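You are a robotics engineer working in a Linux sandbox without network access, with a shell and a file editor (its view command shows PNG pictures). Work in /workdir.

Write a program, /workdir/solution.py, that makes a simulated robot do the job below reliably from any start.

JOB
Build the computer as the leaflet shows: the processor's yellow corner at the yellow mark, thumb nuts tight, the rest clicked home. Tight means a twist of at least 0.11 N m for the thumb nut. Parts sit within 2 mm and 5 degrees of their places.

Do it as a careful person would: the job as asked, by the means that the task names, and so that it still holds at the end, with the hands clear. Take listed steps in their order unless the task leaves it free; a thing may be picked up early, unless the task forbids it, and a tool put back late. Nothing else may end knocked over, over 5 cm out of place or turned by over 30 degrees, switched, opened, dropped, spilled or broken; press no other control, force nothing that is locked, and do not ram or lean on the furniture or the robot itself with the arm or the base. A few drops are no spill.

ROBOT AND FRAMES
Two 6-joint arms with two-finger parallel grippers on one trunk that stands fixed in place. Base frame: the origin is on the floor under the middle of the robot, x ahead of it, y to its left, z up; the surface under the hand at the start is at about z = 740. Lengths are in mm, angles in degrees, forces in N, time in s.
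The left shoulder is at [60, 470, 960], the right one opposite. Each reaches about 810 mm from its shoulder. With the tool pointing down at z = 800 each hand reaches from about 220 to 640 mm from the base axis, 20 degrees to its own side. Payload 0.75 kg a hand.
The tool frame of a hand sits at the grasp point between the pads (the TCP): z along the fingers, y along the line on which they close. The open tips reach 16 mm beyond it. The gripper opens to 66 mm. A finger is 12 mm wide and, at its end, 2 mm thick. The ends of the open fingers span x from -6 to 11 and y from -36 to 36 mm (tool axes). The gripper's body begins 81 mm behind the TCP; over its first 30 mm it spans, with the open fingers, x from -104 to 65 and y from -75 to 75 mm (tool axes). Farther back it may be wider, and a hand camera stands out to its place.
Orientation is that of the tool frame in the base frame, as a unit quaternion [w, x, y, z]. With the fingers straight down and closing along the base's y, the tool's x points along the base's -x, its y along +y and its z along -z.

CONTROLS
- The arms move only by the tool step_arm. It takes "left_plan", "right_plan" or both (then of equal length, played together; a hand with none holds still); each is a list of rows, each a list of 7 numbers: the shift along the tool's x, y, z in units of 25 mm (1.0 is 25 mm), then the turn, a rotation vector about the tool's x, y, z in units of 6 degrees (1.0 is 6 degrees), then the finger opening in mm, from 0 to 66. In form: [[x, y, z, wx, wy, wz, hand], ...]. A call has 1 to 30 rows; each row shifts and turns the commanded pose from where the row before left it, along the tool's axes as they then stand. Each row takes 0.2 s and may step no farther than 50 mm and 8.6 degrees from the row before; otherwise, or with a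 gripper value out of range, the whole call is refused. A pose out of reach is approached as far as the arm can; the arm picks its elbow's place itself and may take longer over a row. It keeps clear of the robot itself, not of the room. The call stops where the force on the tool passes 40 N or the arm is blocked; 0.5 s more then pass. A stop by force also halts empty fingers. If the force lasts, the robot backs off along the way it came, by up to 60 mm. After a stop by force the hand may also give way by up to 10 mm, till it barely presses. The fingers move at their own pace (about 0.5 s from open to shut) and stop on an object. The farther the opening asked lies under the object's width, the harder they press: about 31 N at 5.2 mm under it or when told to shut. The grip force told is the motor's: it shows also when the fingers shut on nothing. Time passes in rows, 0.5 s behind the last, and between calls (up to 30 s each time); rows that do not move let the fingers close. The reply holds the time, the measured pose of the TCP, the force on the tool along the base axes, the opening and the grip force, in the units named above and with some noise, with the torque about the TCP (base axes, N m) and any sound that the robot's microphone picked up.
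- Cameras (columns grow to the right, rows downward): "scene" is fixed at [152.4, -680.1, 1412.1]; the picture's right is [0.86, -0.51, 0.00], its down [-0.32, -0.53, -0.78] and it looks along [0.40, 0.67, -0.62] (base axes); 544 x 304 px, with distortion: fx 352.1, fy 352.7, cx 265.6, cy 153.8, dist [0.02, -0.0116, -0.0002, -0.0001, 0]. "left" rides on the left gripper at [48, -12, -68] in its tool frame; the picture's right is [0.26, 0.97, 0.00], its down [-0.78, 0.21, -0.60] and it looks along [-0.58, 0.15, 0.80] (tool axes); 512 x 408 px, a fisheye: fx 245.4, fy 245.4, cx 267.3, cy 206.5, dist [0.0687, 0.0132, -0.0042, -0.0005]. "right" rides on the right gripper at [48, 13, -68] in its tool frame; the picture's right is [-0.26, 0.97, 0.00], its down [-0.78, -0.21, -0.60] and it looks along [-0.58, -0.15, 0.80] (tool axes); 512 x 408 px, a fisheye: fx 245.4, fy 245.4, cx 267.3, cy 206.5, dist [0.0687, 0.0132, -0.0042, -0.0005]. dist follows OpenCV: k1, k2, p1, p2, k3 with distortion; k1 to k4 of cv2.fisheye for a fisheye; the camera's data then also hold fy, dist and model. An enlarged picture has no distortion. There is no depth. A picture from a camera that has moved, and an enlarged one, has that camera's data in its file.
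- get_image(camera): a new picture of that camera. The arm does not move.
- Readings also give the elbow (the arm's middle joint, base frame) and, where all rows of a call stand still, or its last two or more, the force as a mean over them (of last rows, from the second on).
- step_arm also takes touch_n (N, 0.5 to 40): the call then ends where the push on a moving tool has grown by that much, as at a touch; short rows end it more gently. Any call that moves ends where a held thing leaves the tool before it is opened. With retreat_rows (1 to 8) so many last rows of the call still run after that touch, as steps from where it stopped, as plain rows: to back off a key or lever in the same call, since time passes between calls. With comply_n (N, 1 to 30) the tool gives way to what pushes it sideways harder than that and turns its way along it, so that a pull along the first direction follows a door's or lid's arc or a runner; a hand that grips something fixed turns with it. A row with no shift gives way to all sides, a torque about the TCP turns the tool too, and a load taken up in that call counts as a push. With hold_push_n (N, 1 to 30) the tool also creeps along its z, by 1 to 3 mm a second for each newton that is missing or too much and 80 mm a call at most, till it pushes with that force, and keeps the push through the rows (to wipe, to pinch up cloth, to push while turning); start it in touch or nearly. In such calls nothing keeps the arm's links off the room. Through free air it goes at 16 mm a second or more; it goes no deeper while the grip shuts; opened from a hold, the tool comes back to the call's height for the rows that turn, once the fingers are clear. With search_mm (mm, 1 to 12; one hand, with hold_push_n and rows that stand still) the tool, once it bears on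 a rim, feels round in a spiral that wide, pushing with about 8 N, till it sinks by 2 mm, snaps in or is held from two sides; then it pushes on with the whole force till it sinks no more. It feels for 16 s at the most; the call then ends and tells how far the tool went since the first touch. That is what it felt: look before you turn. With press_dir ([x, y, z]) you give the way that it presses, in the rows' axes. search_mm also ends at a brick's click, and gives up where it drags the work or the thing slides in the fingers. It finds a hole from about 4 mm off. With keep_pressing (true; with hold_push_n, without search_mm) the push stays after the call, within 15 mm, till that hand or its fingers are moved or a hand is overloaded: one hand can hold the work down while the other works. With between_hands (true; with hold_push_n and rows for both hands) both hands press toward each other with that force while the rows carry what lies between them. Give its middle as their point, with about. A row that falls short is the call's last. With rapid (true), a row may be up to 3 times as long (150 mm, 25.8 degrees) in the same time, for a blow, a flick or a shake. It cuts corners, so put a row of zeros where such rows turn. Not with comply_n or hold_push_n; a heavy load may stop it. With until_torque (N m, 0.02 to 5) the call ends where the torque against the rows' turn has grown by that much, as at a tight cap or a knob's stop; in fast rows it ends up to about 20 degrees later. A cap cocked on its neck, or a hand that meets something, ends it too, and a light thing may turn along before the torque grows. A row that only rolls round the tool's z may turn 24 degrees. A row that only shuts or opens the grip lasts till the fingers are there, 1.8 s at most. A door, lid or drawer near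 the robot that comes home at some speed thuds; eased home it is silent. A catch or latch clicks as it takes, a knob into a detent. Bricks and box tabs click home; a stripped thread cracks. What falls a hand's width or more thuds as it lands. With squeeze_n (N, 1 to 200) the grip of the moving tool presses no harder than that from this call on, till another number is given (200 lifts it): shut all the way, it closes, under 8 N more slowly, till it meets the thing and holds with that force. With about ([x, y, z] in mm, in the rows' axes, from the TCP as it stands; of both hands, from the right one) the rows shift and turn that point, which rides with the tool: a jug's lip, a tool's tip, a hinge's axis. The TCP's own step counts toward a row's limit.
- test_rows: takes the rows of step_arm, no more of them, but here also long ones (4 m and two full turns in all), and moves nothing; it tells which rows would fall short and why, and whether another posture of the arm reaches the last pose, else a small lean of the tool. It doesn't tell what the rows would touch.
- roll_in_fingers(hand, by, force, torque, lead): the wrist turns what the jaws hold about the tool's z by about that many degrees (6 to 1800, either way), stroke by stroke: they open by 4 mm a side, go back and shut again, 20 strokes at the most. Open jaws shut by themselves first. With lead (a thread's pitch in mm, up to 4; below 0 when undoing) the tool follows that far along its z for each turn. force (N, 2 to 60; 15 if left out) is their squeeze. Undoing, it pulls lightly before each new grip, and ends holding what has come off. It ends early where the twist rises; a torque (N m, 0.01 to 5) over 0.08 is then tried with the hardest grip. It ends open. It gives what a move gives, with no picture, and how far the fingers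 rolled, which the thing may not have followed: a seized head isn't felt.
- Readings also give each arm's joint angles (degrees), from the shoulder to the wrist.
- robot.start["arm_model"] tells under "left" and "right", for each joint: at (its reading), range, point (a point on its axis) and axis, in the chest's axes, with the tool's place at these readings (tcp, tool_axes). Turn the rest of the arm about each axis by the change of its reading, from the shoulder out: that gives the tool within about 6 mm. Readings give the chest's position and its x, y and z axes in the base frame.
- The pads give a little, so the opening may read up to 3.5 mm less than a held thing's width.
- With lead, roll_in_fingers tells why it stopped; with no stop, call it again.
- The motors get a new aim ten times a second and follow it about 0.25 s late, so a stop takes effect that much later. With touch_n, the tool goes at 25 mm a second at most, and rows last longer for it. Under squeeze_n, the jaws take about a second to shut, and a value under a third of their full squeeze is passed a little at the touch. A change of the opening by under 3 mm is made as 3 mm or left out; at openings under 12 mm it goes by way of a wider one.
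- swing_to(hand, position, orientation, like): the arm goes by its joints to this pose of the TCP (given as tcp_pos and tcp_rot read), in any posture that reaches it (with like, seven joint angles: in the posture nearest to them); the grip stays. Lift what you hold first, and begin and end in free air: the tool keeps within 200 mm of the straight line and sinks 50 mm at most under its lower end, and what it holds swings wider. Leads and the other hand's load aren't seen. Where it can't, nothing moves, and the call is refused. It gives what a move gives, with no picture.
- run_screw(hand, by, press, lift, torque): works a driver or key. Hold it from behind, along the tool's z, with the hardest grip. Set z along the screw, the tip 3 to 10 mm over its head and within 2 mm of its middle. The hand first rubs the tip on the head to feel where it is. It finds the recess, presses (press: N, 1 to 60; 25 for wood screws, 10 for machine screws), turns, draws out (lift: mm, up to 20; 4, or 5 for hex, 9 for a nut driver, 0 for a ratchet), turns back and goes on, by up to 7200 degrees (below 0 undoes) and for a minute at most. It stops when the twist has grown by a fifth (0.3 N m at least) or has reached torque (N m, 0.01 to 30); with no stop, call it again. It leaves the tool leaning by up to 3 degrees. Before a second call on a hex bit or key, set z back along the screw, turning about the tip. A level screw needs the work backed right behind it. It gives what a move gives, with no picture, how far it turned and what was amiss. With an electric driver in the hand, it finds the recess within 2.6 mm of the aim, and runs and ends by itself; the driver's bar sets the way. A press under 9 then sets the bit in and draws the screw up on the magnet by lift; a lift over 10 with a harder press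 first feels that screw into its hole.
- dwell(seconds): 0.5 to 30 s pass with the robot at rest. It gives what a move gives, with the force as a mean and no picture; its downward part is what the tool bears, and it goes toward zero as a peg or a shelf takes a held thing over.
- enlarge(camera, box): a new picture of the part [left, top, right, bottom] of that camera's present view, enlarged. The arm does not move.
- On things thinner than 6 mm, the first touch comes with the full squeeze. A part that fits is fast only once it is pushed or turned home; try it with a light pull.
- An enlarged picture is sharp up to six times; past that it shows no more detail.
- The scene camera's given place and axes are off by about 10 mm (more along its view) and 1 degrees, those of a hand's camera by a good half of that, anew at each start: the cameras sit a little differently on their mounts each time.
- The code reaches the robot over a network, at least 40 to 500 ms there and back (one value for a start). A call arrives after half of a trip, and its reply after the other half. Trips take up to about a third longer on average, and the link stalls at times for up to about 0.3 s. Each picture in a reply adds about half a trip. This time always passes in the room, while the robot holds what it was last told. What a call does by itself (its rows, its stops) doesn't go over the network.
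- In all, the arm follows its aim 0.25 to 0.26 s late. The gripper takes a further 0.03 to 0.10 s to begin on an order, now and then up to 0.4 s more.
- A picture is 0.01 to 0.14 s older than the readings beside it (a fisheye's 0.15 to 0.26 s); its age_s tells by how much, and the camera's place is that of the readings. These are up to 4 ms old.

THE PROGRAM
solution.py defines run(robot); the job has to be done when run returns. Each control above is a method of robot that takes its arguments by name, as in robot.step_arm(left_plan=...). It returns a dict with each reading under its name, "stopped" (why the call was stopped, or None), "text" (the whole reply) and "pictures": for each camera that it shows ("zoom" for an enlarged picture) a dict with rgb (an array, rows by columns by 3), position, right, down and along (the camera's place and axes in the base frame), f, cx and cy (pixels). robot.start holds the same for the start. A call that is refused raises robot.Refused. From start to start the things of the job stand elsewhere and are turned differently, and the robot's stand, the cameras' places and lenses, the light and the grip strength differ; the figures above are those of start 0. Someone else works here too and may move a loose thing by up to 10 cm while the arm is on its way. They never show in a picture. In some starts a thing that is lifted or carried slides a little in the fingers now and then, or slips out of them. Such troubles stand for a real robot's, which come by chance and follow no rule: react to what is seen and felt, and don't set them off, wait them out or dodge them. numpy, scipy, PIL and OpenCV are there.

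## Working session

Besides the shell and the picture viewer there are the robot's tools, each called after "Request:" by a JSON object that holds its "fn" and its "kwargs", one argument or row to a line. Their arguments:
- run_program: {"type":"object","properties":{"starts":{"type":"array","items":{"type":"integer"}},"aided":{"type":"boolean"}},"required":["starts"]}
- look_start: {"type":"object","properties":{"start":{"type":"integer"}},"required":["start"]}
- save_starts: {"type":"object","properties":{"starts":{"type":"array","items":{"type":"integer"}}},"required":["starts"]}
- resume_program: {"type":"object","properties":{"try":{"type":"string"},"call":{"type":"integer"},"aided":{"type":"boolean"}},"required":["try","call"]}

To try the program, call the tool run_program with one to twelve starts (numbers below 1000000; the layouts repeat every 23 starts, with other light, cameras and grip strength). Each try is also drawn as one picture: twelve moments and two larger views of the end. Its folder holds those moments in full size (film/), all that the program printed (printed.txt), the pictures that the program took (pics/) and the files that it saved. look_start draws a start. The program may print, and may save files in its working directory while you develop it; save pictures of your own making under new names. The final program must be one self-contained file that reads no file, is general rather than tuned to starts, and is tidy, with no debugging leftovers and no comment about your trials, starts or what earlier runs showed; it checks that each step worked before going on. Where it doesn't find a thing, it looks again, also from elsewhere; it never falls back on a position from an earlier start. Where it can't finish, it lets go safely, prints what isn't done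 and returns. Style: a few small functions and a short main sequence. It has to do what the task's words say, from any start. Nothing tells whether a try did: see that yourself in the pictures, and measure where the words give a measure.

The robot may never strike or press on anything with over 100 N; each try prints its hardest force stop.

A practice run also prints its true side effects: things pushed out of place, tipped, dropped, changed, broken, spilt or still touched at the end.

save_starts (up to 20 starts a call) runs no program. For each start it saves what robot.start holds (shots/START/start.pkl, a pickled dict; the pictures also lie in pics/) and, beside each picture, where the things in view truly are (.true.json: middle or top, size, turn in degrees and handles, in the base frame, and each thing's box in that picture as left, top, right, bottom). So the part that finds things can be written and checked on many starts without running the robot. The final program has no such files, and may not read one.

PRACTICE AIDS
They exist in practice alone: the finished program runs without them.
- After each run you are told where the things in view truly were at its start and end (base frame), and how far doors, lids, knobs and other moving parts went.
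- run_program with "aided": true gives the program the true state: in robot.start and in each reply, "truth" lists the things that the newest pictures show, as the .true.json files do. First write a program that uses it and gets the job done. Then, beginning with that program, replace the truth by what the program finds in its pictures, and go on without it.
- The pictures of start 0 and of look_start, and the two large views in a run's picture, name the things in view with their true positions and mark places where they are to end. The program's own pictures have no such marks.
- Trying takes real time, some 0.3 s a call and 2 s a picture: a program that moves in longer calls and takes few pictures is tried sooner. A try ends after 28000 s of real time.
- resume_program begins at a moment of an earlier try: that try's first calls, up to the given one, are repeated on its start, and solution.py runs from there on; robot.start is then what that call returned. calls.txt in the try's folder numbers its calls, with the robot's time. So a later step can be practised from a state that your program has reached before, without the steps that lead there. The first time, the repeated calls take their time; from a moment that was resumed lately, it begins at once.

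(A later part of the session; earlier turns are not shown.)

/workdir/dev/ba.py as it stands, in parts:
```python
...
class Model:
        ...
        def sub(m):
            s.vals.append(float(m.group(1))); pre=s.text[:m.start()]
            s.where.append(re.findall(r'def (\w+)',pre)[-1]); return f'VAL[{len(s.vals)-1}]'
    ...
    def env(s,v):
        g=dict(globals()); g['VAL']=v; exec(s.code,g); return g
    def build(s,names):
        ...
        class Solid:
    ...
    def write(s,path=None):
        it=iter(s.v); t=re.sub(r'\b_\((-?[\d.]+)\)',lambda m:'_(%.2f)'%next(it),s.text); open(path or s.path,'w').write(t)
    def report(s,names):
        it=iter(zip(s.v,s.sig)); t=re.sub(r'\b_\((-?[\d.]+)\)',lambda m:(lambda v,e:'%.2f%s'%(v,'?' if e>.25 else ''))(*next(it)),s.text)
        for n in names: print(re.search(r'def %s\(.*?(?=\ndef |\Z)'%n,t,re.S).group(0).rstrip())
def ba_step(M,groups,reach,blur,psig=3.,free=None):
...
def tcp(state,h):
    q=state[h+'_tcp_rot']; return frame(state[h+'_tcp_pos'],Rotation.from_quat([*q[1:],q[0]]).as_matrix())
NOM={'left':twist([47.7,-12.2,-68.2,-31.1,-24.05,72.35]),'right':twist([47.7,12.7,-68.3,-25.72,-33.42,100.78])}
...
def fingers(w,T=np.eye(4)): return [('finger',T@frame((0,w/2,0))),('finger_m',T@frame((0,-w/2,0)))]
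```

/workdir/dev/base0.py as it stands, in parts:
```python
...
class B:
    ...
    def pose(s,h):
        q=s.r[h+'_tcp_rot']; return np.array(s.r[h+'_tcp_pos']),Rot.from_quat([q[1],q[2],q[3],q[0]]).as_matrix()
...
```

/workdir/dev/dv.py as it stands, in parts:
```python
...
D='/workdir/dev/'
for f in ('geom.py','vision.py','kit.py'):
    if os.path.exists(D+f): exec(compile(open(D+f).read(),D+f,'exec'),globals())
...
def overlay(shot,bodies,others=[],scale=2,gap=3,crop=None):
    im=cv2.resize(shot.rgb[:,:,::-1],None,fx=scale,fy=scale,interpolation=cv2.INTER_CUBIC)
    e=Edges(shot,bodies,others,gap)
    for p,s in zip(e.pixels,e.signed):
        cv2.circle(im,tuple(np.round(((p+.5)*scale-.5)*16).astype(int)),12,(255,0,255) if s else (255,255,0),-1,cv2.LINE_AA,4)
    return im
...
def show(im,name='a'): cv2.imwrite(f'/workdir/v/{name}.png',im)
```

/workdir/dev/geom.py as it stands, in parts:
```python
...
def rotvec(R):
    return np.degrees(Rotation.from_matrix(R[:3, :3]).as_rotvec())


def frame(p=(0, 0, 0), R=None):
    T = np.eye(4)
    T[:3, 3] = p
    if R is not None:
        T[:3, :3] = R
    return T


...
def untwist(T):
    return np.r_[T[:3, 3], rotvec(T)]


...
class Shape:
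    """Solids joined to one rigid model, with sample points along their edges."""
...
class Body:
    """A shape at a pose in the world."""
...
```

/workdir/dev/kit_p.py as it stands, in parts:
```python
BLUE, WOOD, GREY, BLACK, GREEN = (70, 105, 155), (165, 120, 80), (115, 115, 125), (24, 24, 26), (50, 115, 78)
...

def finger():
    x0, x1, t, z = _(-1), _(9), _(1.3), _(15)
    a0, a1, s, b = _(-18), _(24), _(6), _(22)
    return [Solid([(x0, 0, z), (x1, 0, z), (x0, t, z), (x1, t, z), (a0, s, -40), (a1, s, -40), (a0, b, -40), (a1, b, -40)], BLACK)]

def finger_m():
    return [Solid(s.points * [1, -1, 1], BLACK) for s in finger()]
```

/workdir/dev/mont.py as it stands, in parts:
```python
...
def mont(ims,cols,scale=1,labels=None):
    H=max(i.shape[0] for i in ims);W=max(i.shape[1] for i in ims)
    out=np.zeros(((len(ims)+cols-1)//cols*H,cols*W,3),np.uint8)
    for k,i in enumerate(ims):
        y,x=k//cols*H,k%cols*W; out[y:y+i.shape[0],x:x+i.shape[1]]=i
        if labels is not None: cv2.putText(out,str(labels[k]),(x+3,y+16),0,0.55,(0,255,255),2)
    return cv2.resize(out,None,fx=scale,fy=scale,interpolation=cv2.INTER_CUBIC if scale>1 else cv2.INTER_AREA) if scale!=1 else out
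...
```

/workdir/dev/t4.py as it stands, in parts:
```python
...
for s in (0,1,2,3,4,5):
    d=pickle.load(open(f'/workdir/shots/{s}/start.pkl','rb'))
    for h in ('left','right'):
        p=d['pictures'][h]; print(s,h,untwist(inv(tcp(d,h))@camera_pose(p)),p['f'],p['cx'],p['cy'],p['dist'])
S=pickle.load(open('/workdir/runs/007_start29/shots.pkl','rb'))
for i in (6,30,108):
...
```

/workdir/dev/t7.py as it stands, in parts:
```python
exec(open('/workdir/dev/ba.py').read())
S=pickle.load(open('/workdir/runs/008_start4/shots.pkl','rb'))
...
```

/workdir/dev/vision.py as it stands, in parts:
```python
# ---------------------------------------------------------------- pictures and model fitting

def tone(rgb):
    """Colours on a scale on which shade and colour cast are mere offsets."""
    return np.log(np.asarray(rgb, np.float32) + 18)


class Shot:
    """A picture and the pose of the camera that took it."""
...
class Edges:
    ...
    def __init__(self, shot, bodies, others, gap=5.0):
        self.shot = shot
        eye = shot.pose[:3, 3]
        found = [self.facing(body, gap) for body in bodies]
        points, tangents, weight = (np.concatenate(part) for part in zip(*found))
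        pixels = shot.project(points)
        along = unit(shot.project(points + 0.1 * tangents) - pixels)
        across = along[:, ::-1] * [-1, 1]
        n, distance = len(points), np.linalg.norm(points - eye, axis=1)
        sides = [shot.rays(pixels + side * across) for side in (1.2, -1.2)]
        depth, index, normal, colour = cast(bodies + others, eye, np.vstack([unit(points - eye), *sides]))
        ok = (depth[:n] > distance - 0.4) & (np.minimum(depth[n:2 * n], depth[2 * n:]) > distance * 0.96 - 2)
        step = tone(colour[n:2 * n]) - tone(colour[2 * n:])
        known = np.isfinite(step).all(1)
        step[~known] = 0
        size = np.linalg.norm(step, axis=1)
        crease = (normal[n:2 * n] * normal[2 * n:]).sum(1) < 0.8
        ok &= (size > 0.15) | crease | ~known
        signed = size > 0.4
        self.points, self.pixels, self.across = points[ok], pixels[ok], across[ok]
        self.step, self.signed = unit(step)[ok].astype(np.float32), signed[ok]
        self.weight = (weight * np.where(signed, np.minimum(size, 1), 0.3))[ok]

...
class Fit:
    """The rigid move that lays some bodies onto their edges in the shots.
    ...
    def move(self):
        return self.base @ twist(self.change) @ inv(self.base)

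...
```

View /workdir/v/a.png

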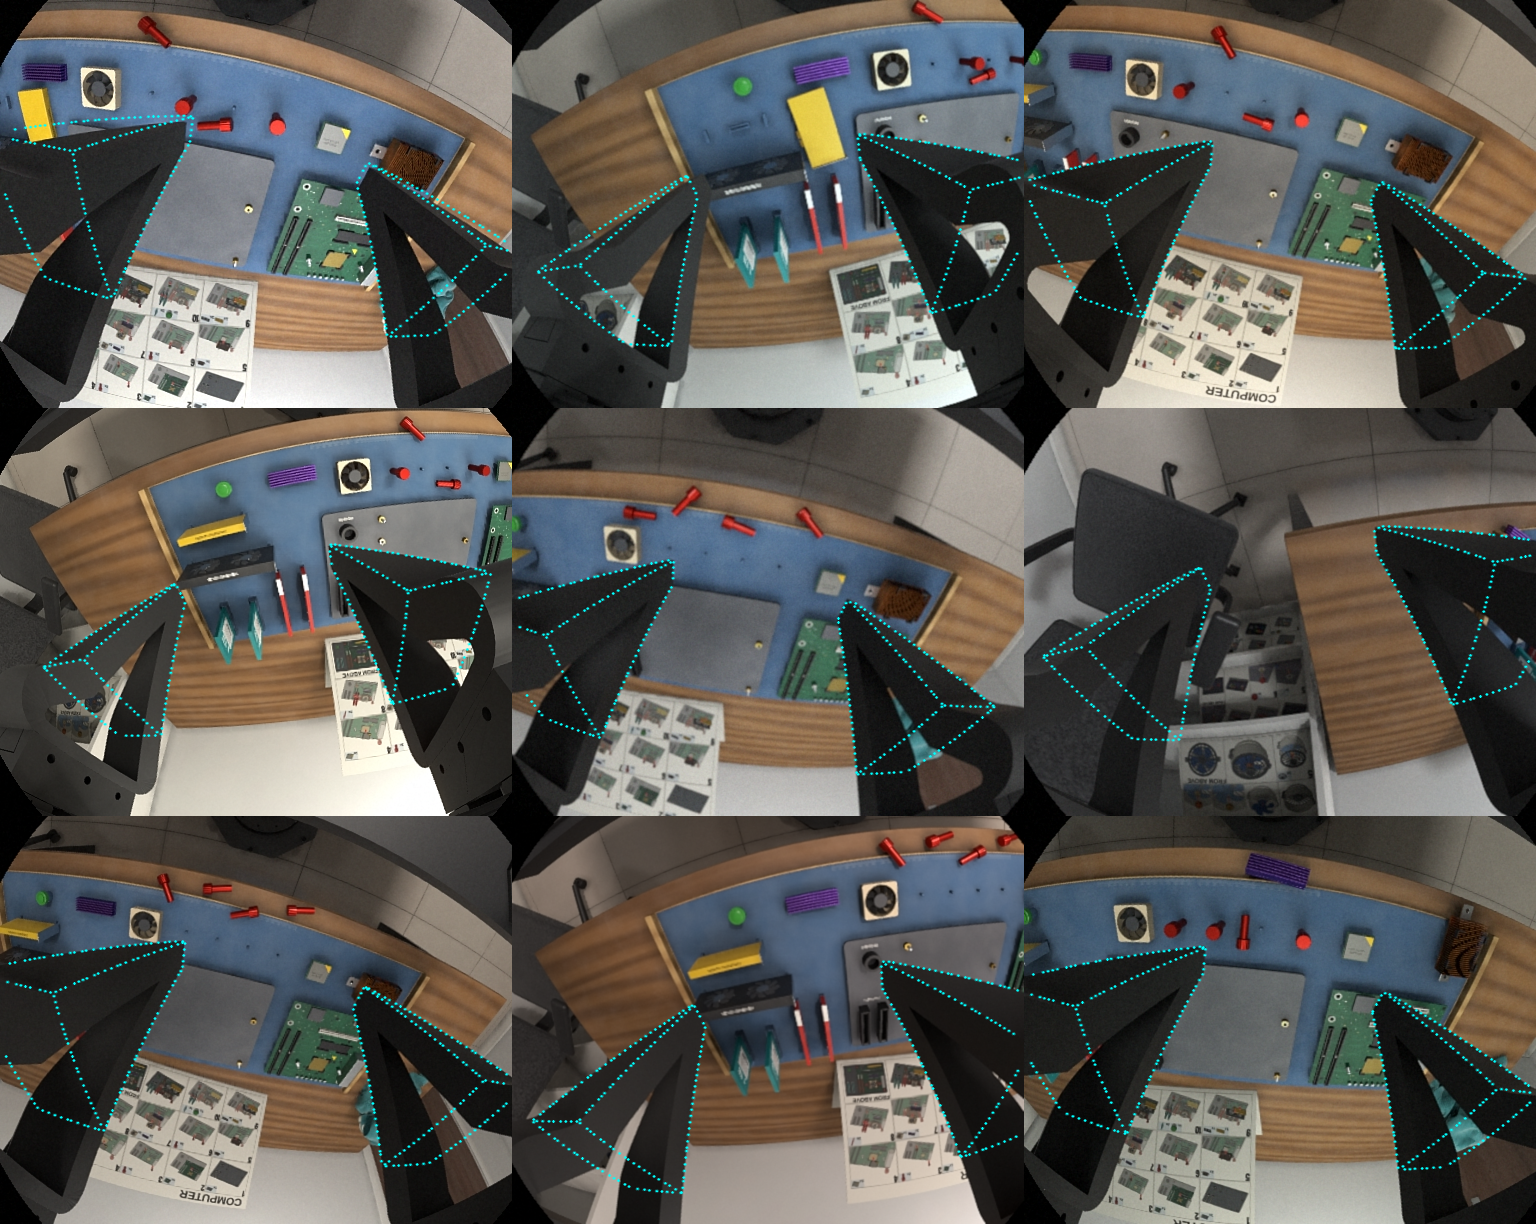

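```bash
cd /workdir/dev; python3 - <<'E'
import re
t=open('vision.py').read()
old=t[t.index("        step = tone(colour[n:2 * n])"):t.index("        self.points, self.pixels, self.across = points[ok]")]
new='''        tones = tone(np.nan_to_num(colour[n:], nan=120))
        step = tones[:n] - tones[n:]
        size = np.linalg.norm(step, axis=1)
        known = (index[n:2 * n] >= 0) & (index[2 * n:] >= 0)
        crease = (normal[n:2 * n] * normal[2 * n:]).sum(1) < 0.8
        signed = size > np.where(known, 0.4, 1.2)
        ok &= signed | ((crease | (size > 0.15)) & (np.maximum(tones[:n], tones[n:]).max(1) > 4.0))
'''
t=t.replace(old,new); open('vision.py','w').write(t)
t=open('kit_p.py').read()
t=re.sub(r'def finger\(\).*?(?=\ndef finger_m)','''def finger():
    x0, x1, t, z = _(0.3), _(10.2), _(1.6), 15
    a0, a1, s, b = _(-18.3), _(21), _(5), _(25)
    return [Solid([(x0, 0, z), (x1, 0, z), (x0, t, z), (x1, t, z), (a0, s, -39), (a1, s, -39), (a0, b, -39), (a1, b, -39)], BLACK),
            Solid([(x, y, z) for z, xs, ys in ((-39, (a0, a1), (s, b)), (-52, (-25, 29), (6, 28)), (-81, (-22, 22), (8, 28))) for x in xs for y in ys], BLACK, weight=0),
            box(-25, 22, -40, 45, -110, -81, BLACK, weight=0)]
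''',t,flags=re.S)
open('kit_p.py','w').write(t)
E
cat > t5.py <<'E'
exec(open('/workdir/dev/ba.py').read())
M=Model('kit_p.py'); M.build(['finger','finger_m'])
G=[]
def add(shots,h,bod):
    f=Fit(shots,[Body(M.shape[a],p) for a,p in bod],[],NOM[h],[5,5,6,.4,.4,.4])
    f2=Fit(shots,[Body(M.shape[a],f.move@p) for a,p in bod],[],NOM[h],[3,3,4,.4,.4,.4])
    G.append(dict(shots=shots,prior=NOM[h],pose=inv(f2.move@f.move)@NOM[h],sig=[3.5,3.5,5,.35,.35,.35],bodies=bod,h=h))
for s in range(0,40):
    d=pickle.load(open(f'/workdir/shots/{s}/start.pkl','rb'))
    for h in ('left','right'): add([Shot(d['pictures'][h],NOM[h])],h,fingers(66))
S=pickle.load(open('/workdir/runs/007_start29/shots.pkl','rb'))
for h,ii in (('left',(6,9,10,11,51,52,53)),('right',(102,105,106,107,135,136,137))): add([Shot(S[i],NOM[h]) for i in ii],h,fingers(66))
for it,reach in enumerate((10,8,6,4,3,3)):
    print(ba_step(M,G,reach,1.3 if reach>4 else .9,psig=5)); M.build(['finger','finger_m'])
M.report(['finger']); print(np.sort([g['score'] for g in G])[:30])
for h in NOM:
    E=np.array([untwist(inv(NOM[h])@g['pose']) for g in G if g['h']==h]); print(h,E.mean(0),E.std(0),E[0])
M.write(); pickle.dump({g['h']:g['pose'] for g in G[-2:]},open('he29.pkl','wb'))
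show(mont([overlay(s,[Body(M.shape[a],p) for a,p in g['bodies']],scale=1,gap=6) for g in G[-2:] for s in g['shots'][:4]],4,.8))
E
python3 t5.py
```

```text
(np.float64(2.89715002699204), np.float64(0.9310470333528205))
(np.float64(0.24161171303801915), np.float64(0.9386886418960844))
(np.float64(0.07591560775807397), np.float64(0.9498230896680712))
(np.float64(0.1906415465088002), np.float64(0.9638337330830847))
(np.float64(0.49525050397090065), np.float64(0.9730842863639916))
(np.float64(0.14061824227736602), np.float64(0.9723447879591289))
def finger():
    x0, x1, t, z = -2.22, 7.80, 1.37, 15
    a0, a1, s, b = -20.40, 19.31, 4.80, 22.87
    return [Solid([(x0, 0, z), (x1, 0, z), (x0, t, z), (x1, t, z), (a0, s, -39), (a1, s, -39), (a0, b, -39), (a1, b, -39)], BLACK),
            Solid([(x, y, z) for z, xs, ys in ((-39, (a0, a1), (s, b)), (-52, (-25, 29), (6, 28)), (-81, (-22, 22), (8, 28))) for x in xs for y in ys], BLACK, weight=0),
            box(-25, 22, -40, 45, -110, -81, BLACK, weight=0)]
[0.8  0.92 0.94 0.94 0.95 0.95 0.95 0.95 0.95 0.95 0.96 0.96 0.96 0.96 0.96 0.96 0.96 0.96 0.96 0.97 0.97 0.97 0.97 0.97 0.97 0.97 0.97 0.97 0.97 0.97]
left [-1.06  0.81  1.19  0.01  0.02  0.04] [3.62 3.39 6.34 0.3  0.25 0.27] [-4.21  3.2  10.83 -1.    0.06  0.4 ]
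right [ 0.33  1.83 -0.02  0.02  0.02  0.18] [3.4  3.56 6.52 0.25 0.23 0.34] [-0.56  5.65 -5.93  0.23 -0.19  0.39]
```

View /workdir/v/a.png

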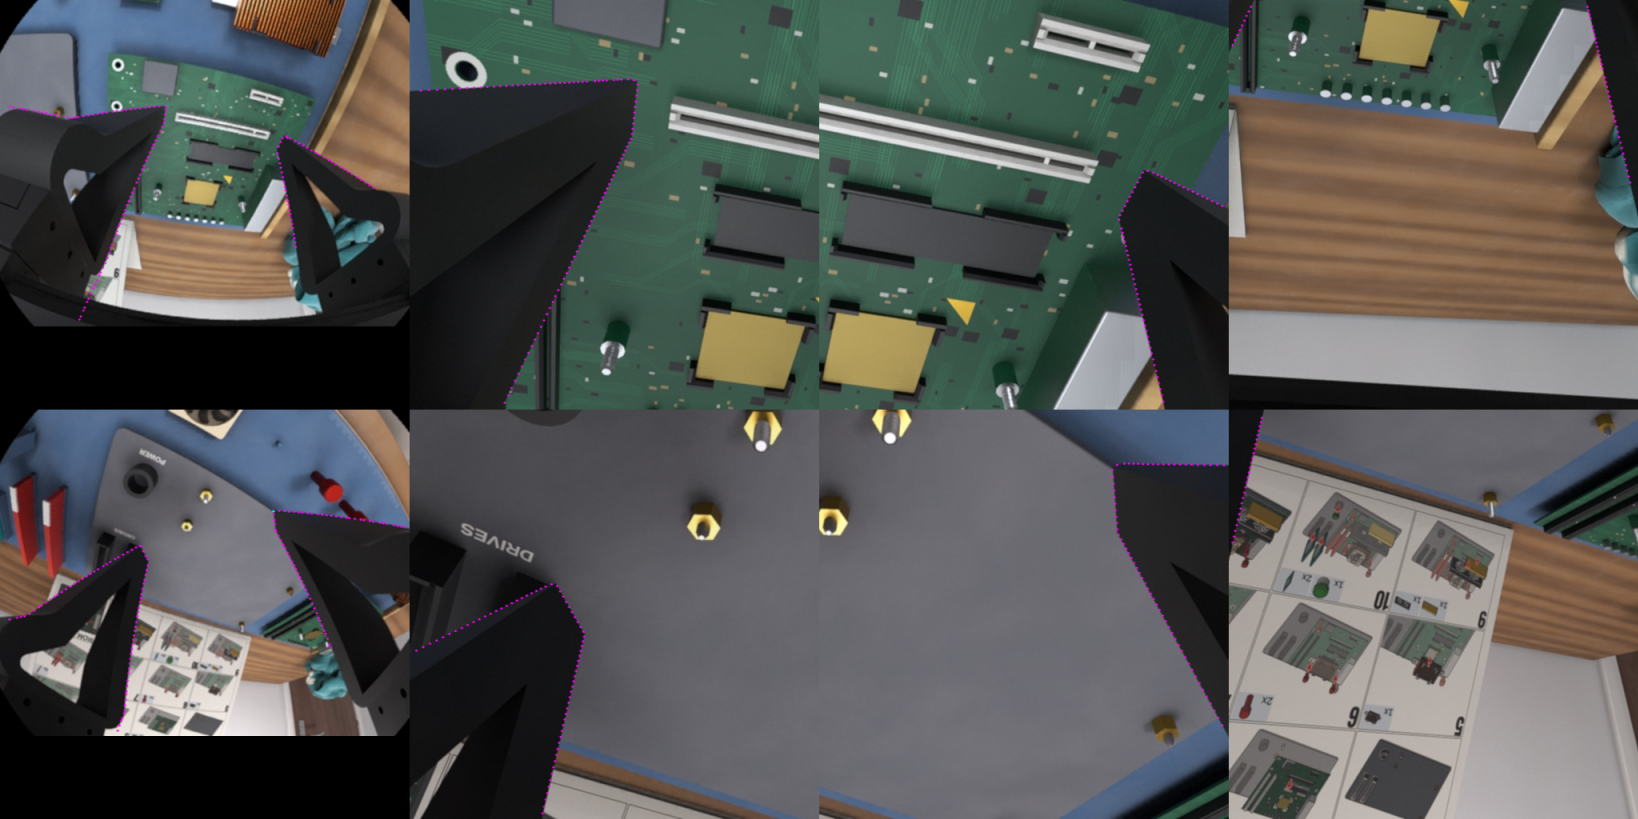

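```bash
cd /workdir/dev; cat >> ba.py <<'E'
KIT=frame((500,-20,748))
HOME=[('mat',(0,0,0)),('board',(50,290,12)),('cpu',(-115,210,10)),('cooler',(-115,330,0)),('nut',(-120,135,0)),('nut',(-120,83,0)),('nut',(-120,31,0)),('fan',(-120,-90,0)),('sink',(-135,-185,0)),
 ('memory',(90,-195,2)),('memory',(90,-240,2)),('graphics',(-20,-317.5,2)),('sound',(-85,-321,2)),('drive',(110,-300,0)),('drive',(110,-360,0)),('button',(-140,-290,0))]
NAMES=sorted({n for n,_ in HOME})+['finger','finger_m']
E
cat > t8.py <<'E'
exec(open('/workdir/dev/ba.py').read())
M=Model('kit_p.py'); M.build(NAMES)
S=pickle.load(open('/workdir/runs/007_start29/shots.pkl','rb')); HE=pickle.load(open('he29.pkl','rb'))
bod=[(n,KIT@frame(p)) for n,p in HOME]; G=[]; last={}
for i in range(0,len(S),6):
    h=S[i]['cam']; T=tcp(S[i]['state'],h); C=T@HE[h]; s=Shot(S[i],C)
    W=[Body(M.shape[a],p) for a,p in bod]
    for spread in ([8,8,8,3,3,3],[4,4,4,1.5,1.5,1.5]):
        oth=[Body(M.shape[a],p) for a,p in fingers(66,s.pose@inv(HE[h]))]
        t=time.time(); f=Fit([s],W,oth,s.pose@inv(HE[h]),spread); s.pose=inv(f.move)@s.pose
    Tt=s.pose@inv(HE[h])
    print(i,h,T[:3,3],Tt[:3,3]-T[:3,3],rotvec(Tt@inv(T)),round(f.score,2),f.count,round(time.time()-t,2))
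    G.append(dict(shots=[Shot(S[j],s.pose) for j in range(i,i+6)],prior=s.pose,pose=s.pose,sig=[5,5,5,2,2,2],bodies=bod,others=fingers(66,Tt),h=h,i=i,state=S[i]['state']))
for it,reach in enumerate((14,12,10,8,6,5,4)):
    print(ba_step(M,G,reach,1.5 if reach>6 else 1.,psig=2)); M.build(NAMES)
M.report(NAMES[:-2]); print(np.array([g['score'] for g in G]))
M.write('kit_p2.py'); pickle.dump({g['i']:g['pose'] for g in G},open('poses29.pkl','wb'))
E
time python3 t8.py
```

```text
0 left [398.9 199.5 895.9] [ 1.89 -0.47 -2.39] [ 3.32  0.58 -1.98] 0.61 756 0.51
6 left [470.9 270.3 859.8] [ 1.79 -1.72 -0.14] [ 3.33  1.25 -2.17] 0.61 707 0.45
12 left [520.8 319.4 848.7] [ 0.95 -4.34  2.8 ] [ 4.38  1.43 -1.82] 0.65 677 0.45
18 left [559.9 289.2 849.8] [4.55 0.41 1.2 ] [ 2.61  1.38 -1.95] 0.49 823 0.45
24 left [560.2 267.9 849.6] [ 4.27 -3.46 -1.23] [ 3.26  1.15 -2.03] 0.52 708 0.43
30 left [559.7 297.4 850.5] [ 4.7  -3.3   2.46] [ 3.64  0.91 -1.78] 0.5 700 0.44
36 left [539.8 241.1 842.2] [ 0.78 -5.59 -5.54] [ 4.66 -0.45 -1.74] 0.53 548 0.41
42 left [559.8  97.2 850.8] [ 7.71  5.71 -5.15] [ 1.48  1.96 -2.08] 0.38 218 0.39
48 left [479.9 101.1 860.3] [ 1.58  1.24 -2.47] [ 2.73  0.73 -1.54] 0.51 486 0.44
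54 left [379.8 180.4 831.9] [ 1.44  1.88 -2.65] [ 2.65  0.64 -2.13] 0.56 671 0.43
60 left [360.7  99.  832.3] [ 2.33  3.13 -3.15] [ 2.05 -0.93 -1.77] 0.43 350 0.47
66 left [389.7 311.1 850.2] [1.45 0.89 1.61] [ 2.68  1.4  -2.39] 0.63 644 0.42
72 left [400.9 299.5 850.6] [ 1.53  2.31 -0.29] [ 2.06  0.6  -2.19] 0.52 799 0.46
78 left [399.  311.3 847.1] [ 4.18 -0.49  3.57] [ 3.2   1.6  -2.24] 0.59 463 0.4
84 left [379.8 289.7 842.7] [ 4.01  1.96 -0.44] [ 3.09  0.51 -1.79] 0.52 650 0.46
90 left [331.   -0.8 830.7] [ 3.33  4.72 -4.41] [ 1.31  0.29 -1.84] 0.47 400 0.45
96 left [328.8 300.8 950.1] [ 2.24  0.85 -2.03] [ 2.74  0.36 -1.99] 0.63 627 0.55
102 right [431.5 -79.  880.1] [ 0.42  1.62 -3.94] [-2.9  -2.73  1.37] 0.47 424 0.61
108 right [ 479.1 -128.3  828.8] [-0.11  4.07 -2.09] [-3.37 -1.66  1.78] 0.48 438 0.46
114 right [ 570.9 -109.7  850.1] [ 5.4   5.08 -3.05] [-3.53 -1.08  0.77] 0.46 212 0.41
120 right [ 560.2 -139.9  850.2] [ 3.17  5.24 -3.01] [-3.99 -0.01  1.06] 0.45 344 0.4
126 right [ 561.1 -231.6  870.9] [ 0.62  3.33 -4.03] [-5.33 -1.6   0.9 ] 0.51 397 0.4
132 right [ 559.8 -231.1  849.3] [ 0.84  1.17 -3.87] [-3.85 -1.71  1.09] 0.43 588 0.49
138 right [ 580.  -338.9  921.6] [1.3  4.1  1.17] [-5.55  0.38 -0.1 ] 0.47 326 0.4
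144 right [ 560.5 -330.   921. ] [0.72 1.69 0.74] [-3.82 -0.84  1.05] 0.59 335 0.39
150 right [ 419.8 -339.1  902.8] [0.72 3.93 5.24] [-5.73 -0.4   1.76] 0.54 384 0.4
156 right [ 450.5 -338.7  900.6] [-3.19 -0.01  5.3 ] [-3.43 -3.81  2.14] 0.51 281 0.39
162 right [ 452.7 -343.1  899.9] [-0.57 -2.14  1.35] [-3.33 -2.71  2.14] 0.58 413 0.38
168 right [ 361.1 -111.1  817.8] [ 0.07  1.29 -3.24] [-2.75 -3.52  2.4 ] 0.5 414 0.43
174 right [ 349.7 -204.1  820.2] [ 1.94  2.31 -3.8 ] [-3.55 -1.53  2.29] 0.45 375 0.44
180 right [ 340.8 -201.2  810.9] [ 0.07  9.76 -5.73] [-0.75 -0.69  4.22] 0.38 281 0.44
186 right [ 339.7 -301.4  830.6] [-3.33  8.07  2.19] [-2.42 -1.19  3.68] 0.56 401 0.44
192 right [ 360.5 -100.7  809.2] [-3.79  7.45 -2.65] [-1.77 -1.54  3.26] 0.53 453 0.48
198 right [ 329.9 -299.4  950.4] [ 0.81  5.26 -2.49] [-5.68 -2.96  1.31] 0.58 510 0.47
(np.float64(6.732035324128032), np.float64(0.6448928962726634))
(np.float64(1.8371175376670572), np.float64(0.66131078085662))
(np.float64(1.2209490003117383), np.float64(0.6743033932351352))
(np.float64(0.9952841428467204), np.float64(0.7007347503277723))
(np.float64(0.7882144178164173), np.float64(0.7365936229249525))
(np.float64(0.6483863390199891), np.float64(0.7580013700523909))
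(np.float64(0.355946949830379), np.float64(0.7892169913424896))
def board():
    t = 2.20; sz = 8.88; sw = 8.01; mz = 4.76; mw = 6.99; mx0, mx1 = -36.99, 101.83
    cx, cy = 42.26, 12.10; px, py = -15.78, 25.09; rr = 5.70; hr = 2.87
    pr, pz = 4.51, 13.86
    capx, capy, capd, capr, capz = 88.34, -21.94, 12.02, 3.09, 9.69
    return [block(0, 0, 200, 200, 0, t, GREEN),
            block(cx, cy, 38.31, 38.35, t, 3.84, GOLD),
            *corners(cx, cy, 38.52, 38.42, 8.38, 8.22, 1.40, t, 6.21),
            block(px, py, 20.26, 70.00, t, 4.14, DARK),
            *corners(px, py, 20.25, 70.41, 1.09, 26.19, 3.18, t, 4.19),
            prism([(10.92, 31.43), (10.95, 43.36), (22.95, 43.39)], t, t + 0.1, YELLOW),
            block(-83.81, -49.97, 27.66, 29.24, t, 6.35, (100, 100, 108)),
            block(-87.87, 46.58, sw, 31.77, t, sz, WHITE), block(-51.81, 16.08, sw, 92.79, t, sz, WHITE),
            *[box(mx0, mx1, y - mw / 2, y + mw / 2, t, mz, BLACK) for y in (-65.69, -87.79)],
            box(-14.58, 75.22, 76.30, 100.07, t, 29.28, (200, 200, 210), side=(35, 70, 50)),
            *[disc(cx, y, pr, t, pz, WHITE, side=(20, 60, 35), weight=0.5) for y in (-39.95, 64.15)],
            *[disc(capx, capy + capd * k, capr, t, capz, WHITE, side=(20, 60, 35)) for k in range(7)],
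            *[disc(x, y, r, t, t + h, colour) for x, y in ((-89.88, -90.00), (-49.89, -89.96), (-29.84, 90.09), (90.25, 90.06))
              for r, h, colour in ((rr, 0.1, WHITE), (hr, 0.2, BLACK))]]
def button():
    z = 23.63
    return [disc(0, 0, 7.5, 0, 12, (40, 140, 50), weight=0), disc(0, 0, 11.95, 17.01, z, (50, 155, 55))]
def cooler():
    z0, z1 = 9.45, 31.78; s0, s1 = 8.51, 8.61; hy = 52.04
    return [block(0, 0, 36, 36, 0, z0, COPPER, weight=0), block(0, 0, 52.21, 78.43, z0, z1, COPPER, weight=0.6),
            block(0, 0, 17.86, 119.62, s0, s1, (190, 190, 200)),
            *[disc(0, s * hy, 3.05, s1, s1 + 0.1, BLACK) for s in (1, -1)],
            *corners(0, 0, 51.44, 51.17, 9.66, 9.48, 1.58, z1, 36.03)]
def cpu():
    w = 38.35; lid = 33.78; t = 3.98
    return [block(0, 0, w, w, 0, t, GREEN), block(0, 0, lid, lid, t, 4, (165, 165, 160))]
def drive():
    return [block(0, 0, 69.29, 6.73, 0, 100.14, TEAL)]
def fan():
    z = 15.52
    return [rounded(0, 0, 50.08, 50.11, 3.08, 0, z, CREAM, side=(130, 115, 90)), disc(0, 0, 22.86, z, z + 0.1, (45, 42, 38))]
def graphics():
    return [box(-7.84, 8.29, -81.06, 80.95, 5.19, 70.43, (65, 65, 70), side=(45, 47, 55))]
def mat():
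    hx, hy = 177.77, 415.59
    ry0, ry1, rz, rx = 418.24, 435.00?, 12.90, 179.17?
    bx, bl, bw, bz = 96.27, 79.39, 15.20, 30.60
    pz = 4.04; sz = 17.18; sr = 3.75
    return [box(-215.00?, 400, -800, 800, -40, -8, WOOD, weight=0),
            block(0, 0, 2 * hx, 2 * hy, -8, 0, BLUE, side=WOOD, weight=0.7),
            *[box(-rx, rx, s * ry0, s * ry1, -8, rz, WOOD, weight=0.3) for s in (1, -1)],
            rounded(45, 0, 217.65, 298.72, 7.51, 0, pz, GREY, side=DARK),
            *[disc(x, y, sr, pz, sz, GOLD, sides=6, side=(110, 85, 30)) for x, y in ((-43.60, -51.51), (-3.40, -51.38), (17.24, 128.33), (136.82, 127.50))],
            disc(-29.88, -111.63, 12.01, pz, 27.23, (55, 55, 58), side=BLACK),
            *[block(bx, y, bl, bw, pz, bz, BLACK) for y in (-96.23, -126.42)]]
def memory():
    w = 7.44; x = 66.10; z = 35.88
    return [block(0, 0, 2 * x, w, 5.99, z, RED), box(-x, -34.37, -w / 2, w / 2, z, z + 0.1, WHITE)]
def nut():
    z = 29.47
    return [disc(0, 0, 5.17, 0, z, RED, side=(130, 15, 15)), disc(0, 0, 8.50, z, 42.99, RED, side=(130, 15, 15))]
def sink():
    return [block(0, 0, 20.21, 72.21, 0, 13.43, PURPLE, side=(40, 20, 90))]
def sound():
    return [box(-5.73, 6.07, -53.36, 54.19, 7.37, 56.86, YELLOW)]
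[0.85 0.88 0.9  0.88 0.88 0.9  0.82 0.76 0.68 0.81 0.78 0.91 0.83 0.89 0.85 0.71 0.89 0.75 0.6  0.83 0.74 0.57 0.69 0.71 0.85 0.79 0.74 0.78 0.78 0.74 0.79 0.72 0.78 0.75]
real	1m36.142s
user	2m17.122s
sys	0m1.125s
```

```bash
cd /workdir/dev; cat > t9.py <<'E'
exec(open('/workdir/dev/ba.py').read())
M=Model(sys.argv[1]); g=M.env(M.v); shape={n:Shape(g[n]()) for n in NAMES}
S=pickle.load(open('/workdir/runs/007_start29/shots.pkl','rb')); HE=pickle.load(open('he29.pkl','rb')); P=pickle.load(open('poses29.pkl','rb'))
W=[Body(shape[n],KIT@frame(p)) for n,p in HOME]; ims=[]; idx=eval(sys.argv[2])
for i in idx:
    s=Shot(S[i],P[i//6*6]); oth=[Body(shape[a],p) for a,p in fingers(66,s.pose@inv(HE[S[i]['cam']]))]
    ims.append(overlay(s,W,oth,scale=1,gap=7))
show(mont(ims,4,.85,idx))
E
python3 t9.py kit_p2.py "[9,10,22,40,105,110,115,121,51,86,145,187]"
```

```text
(no output)
```

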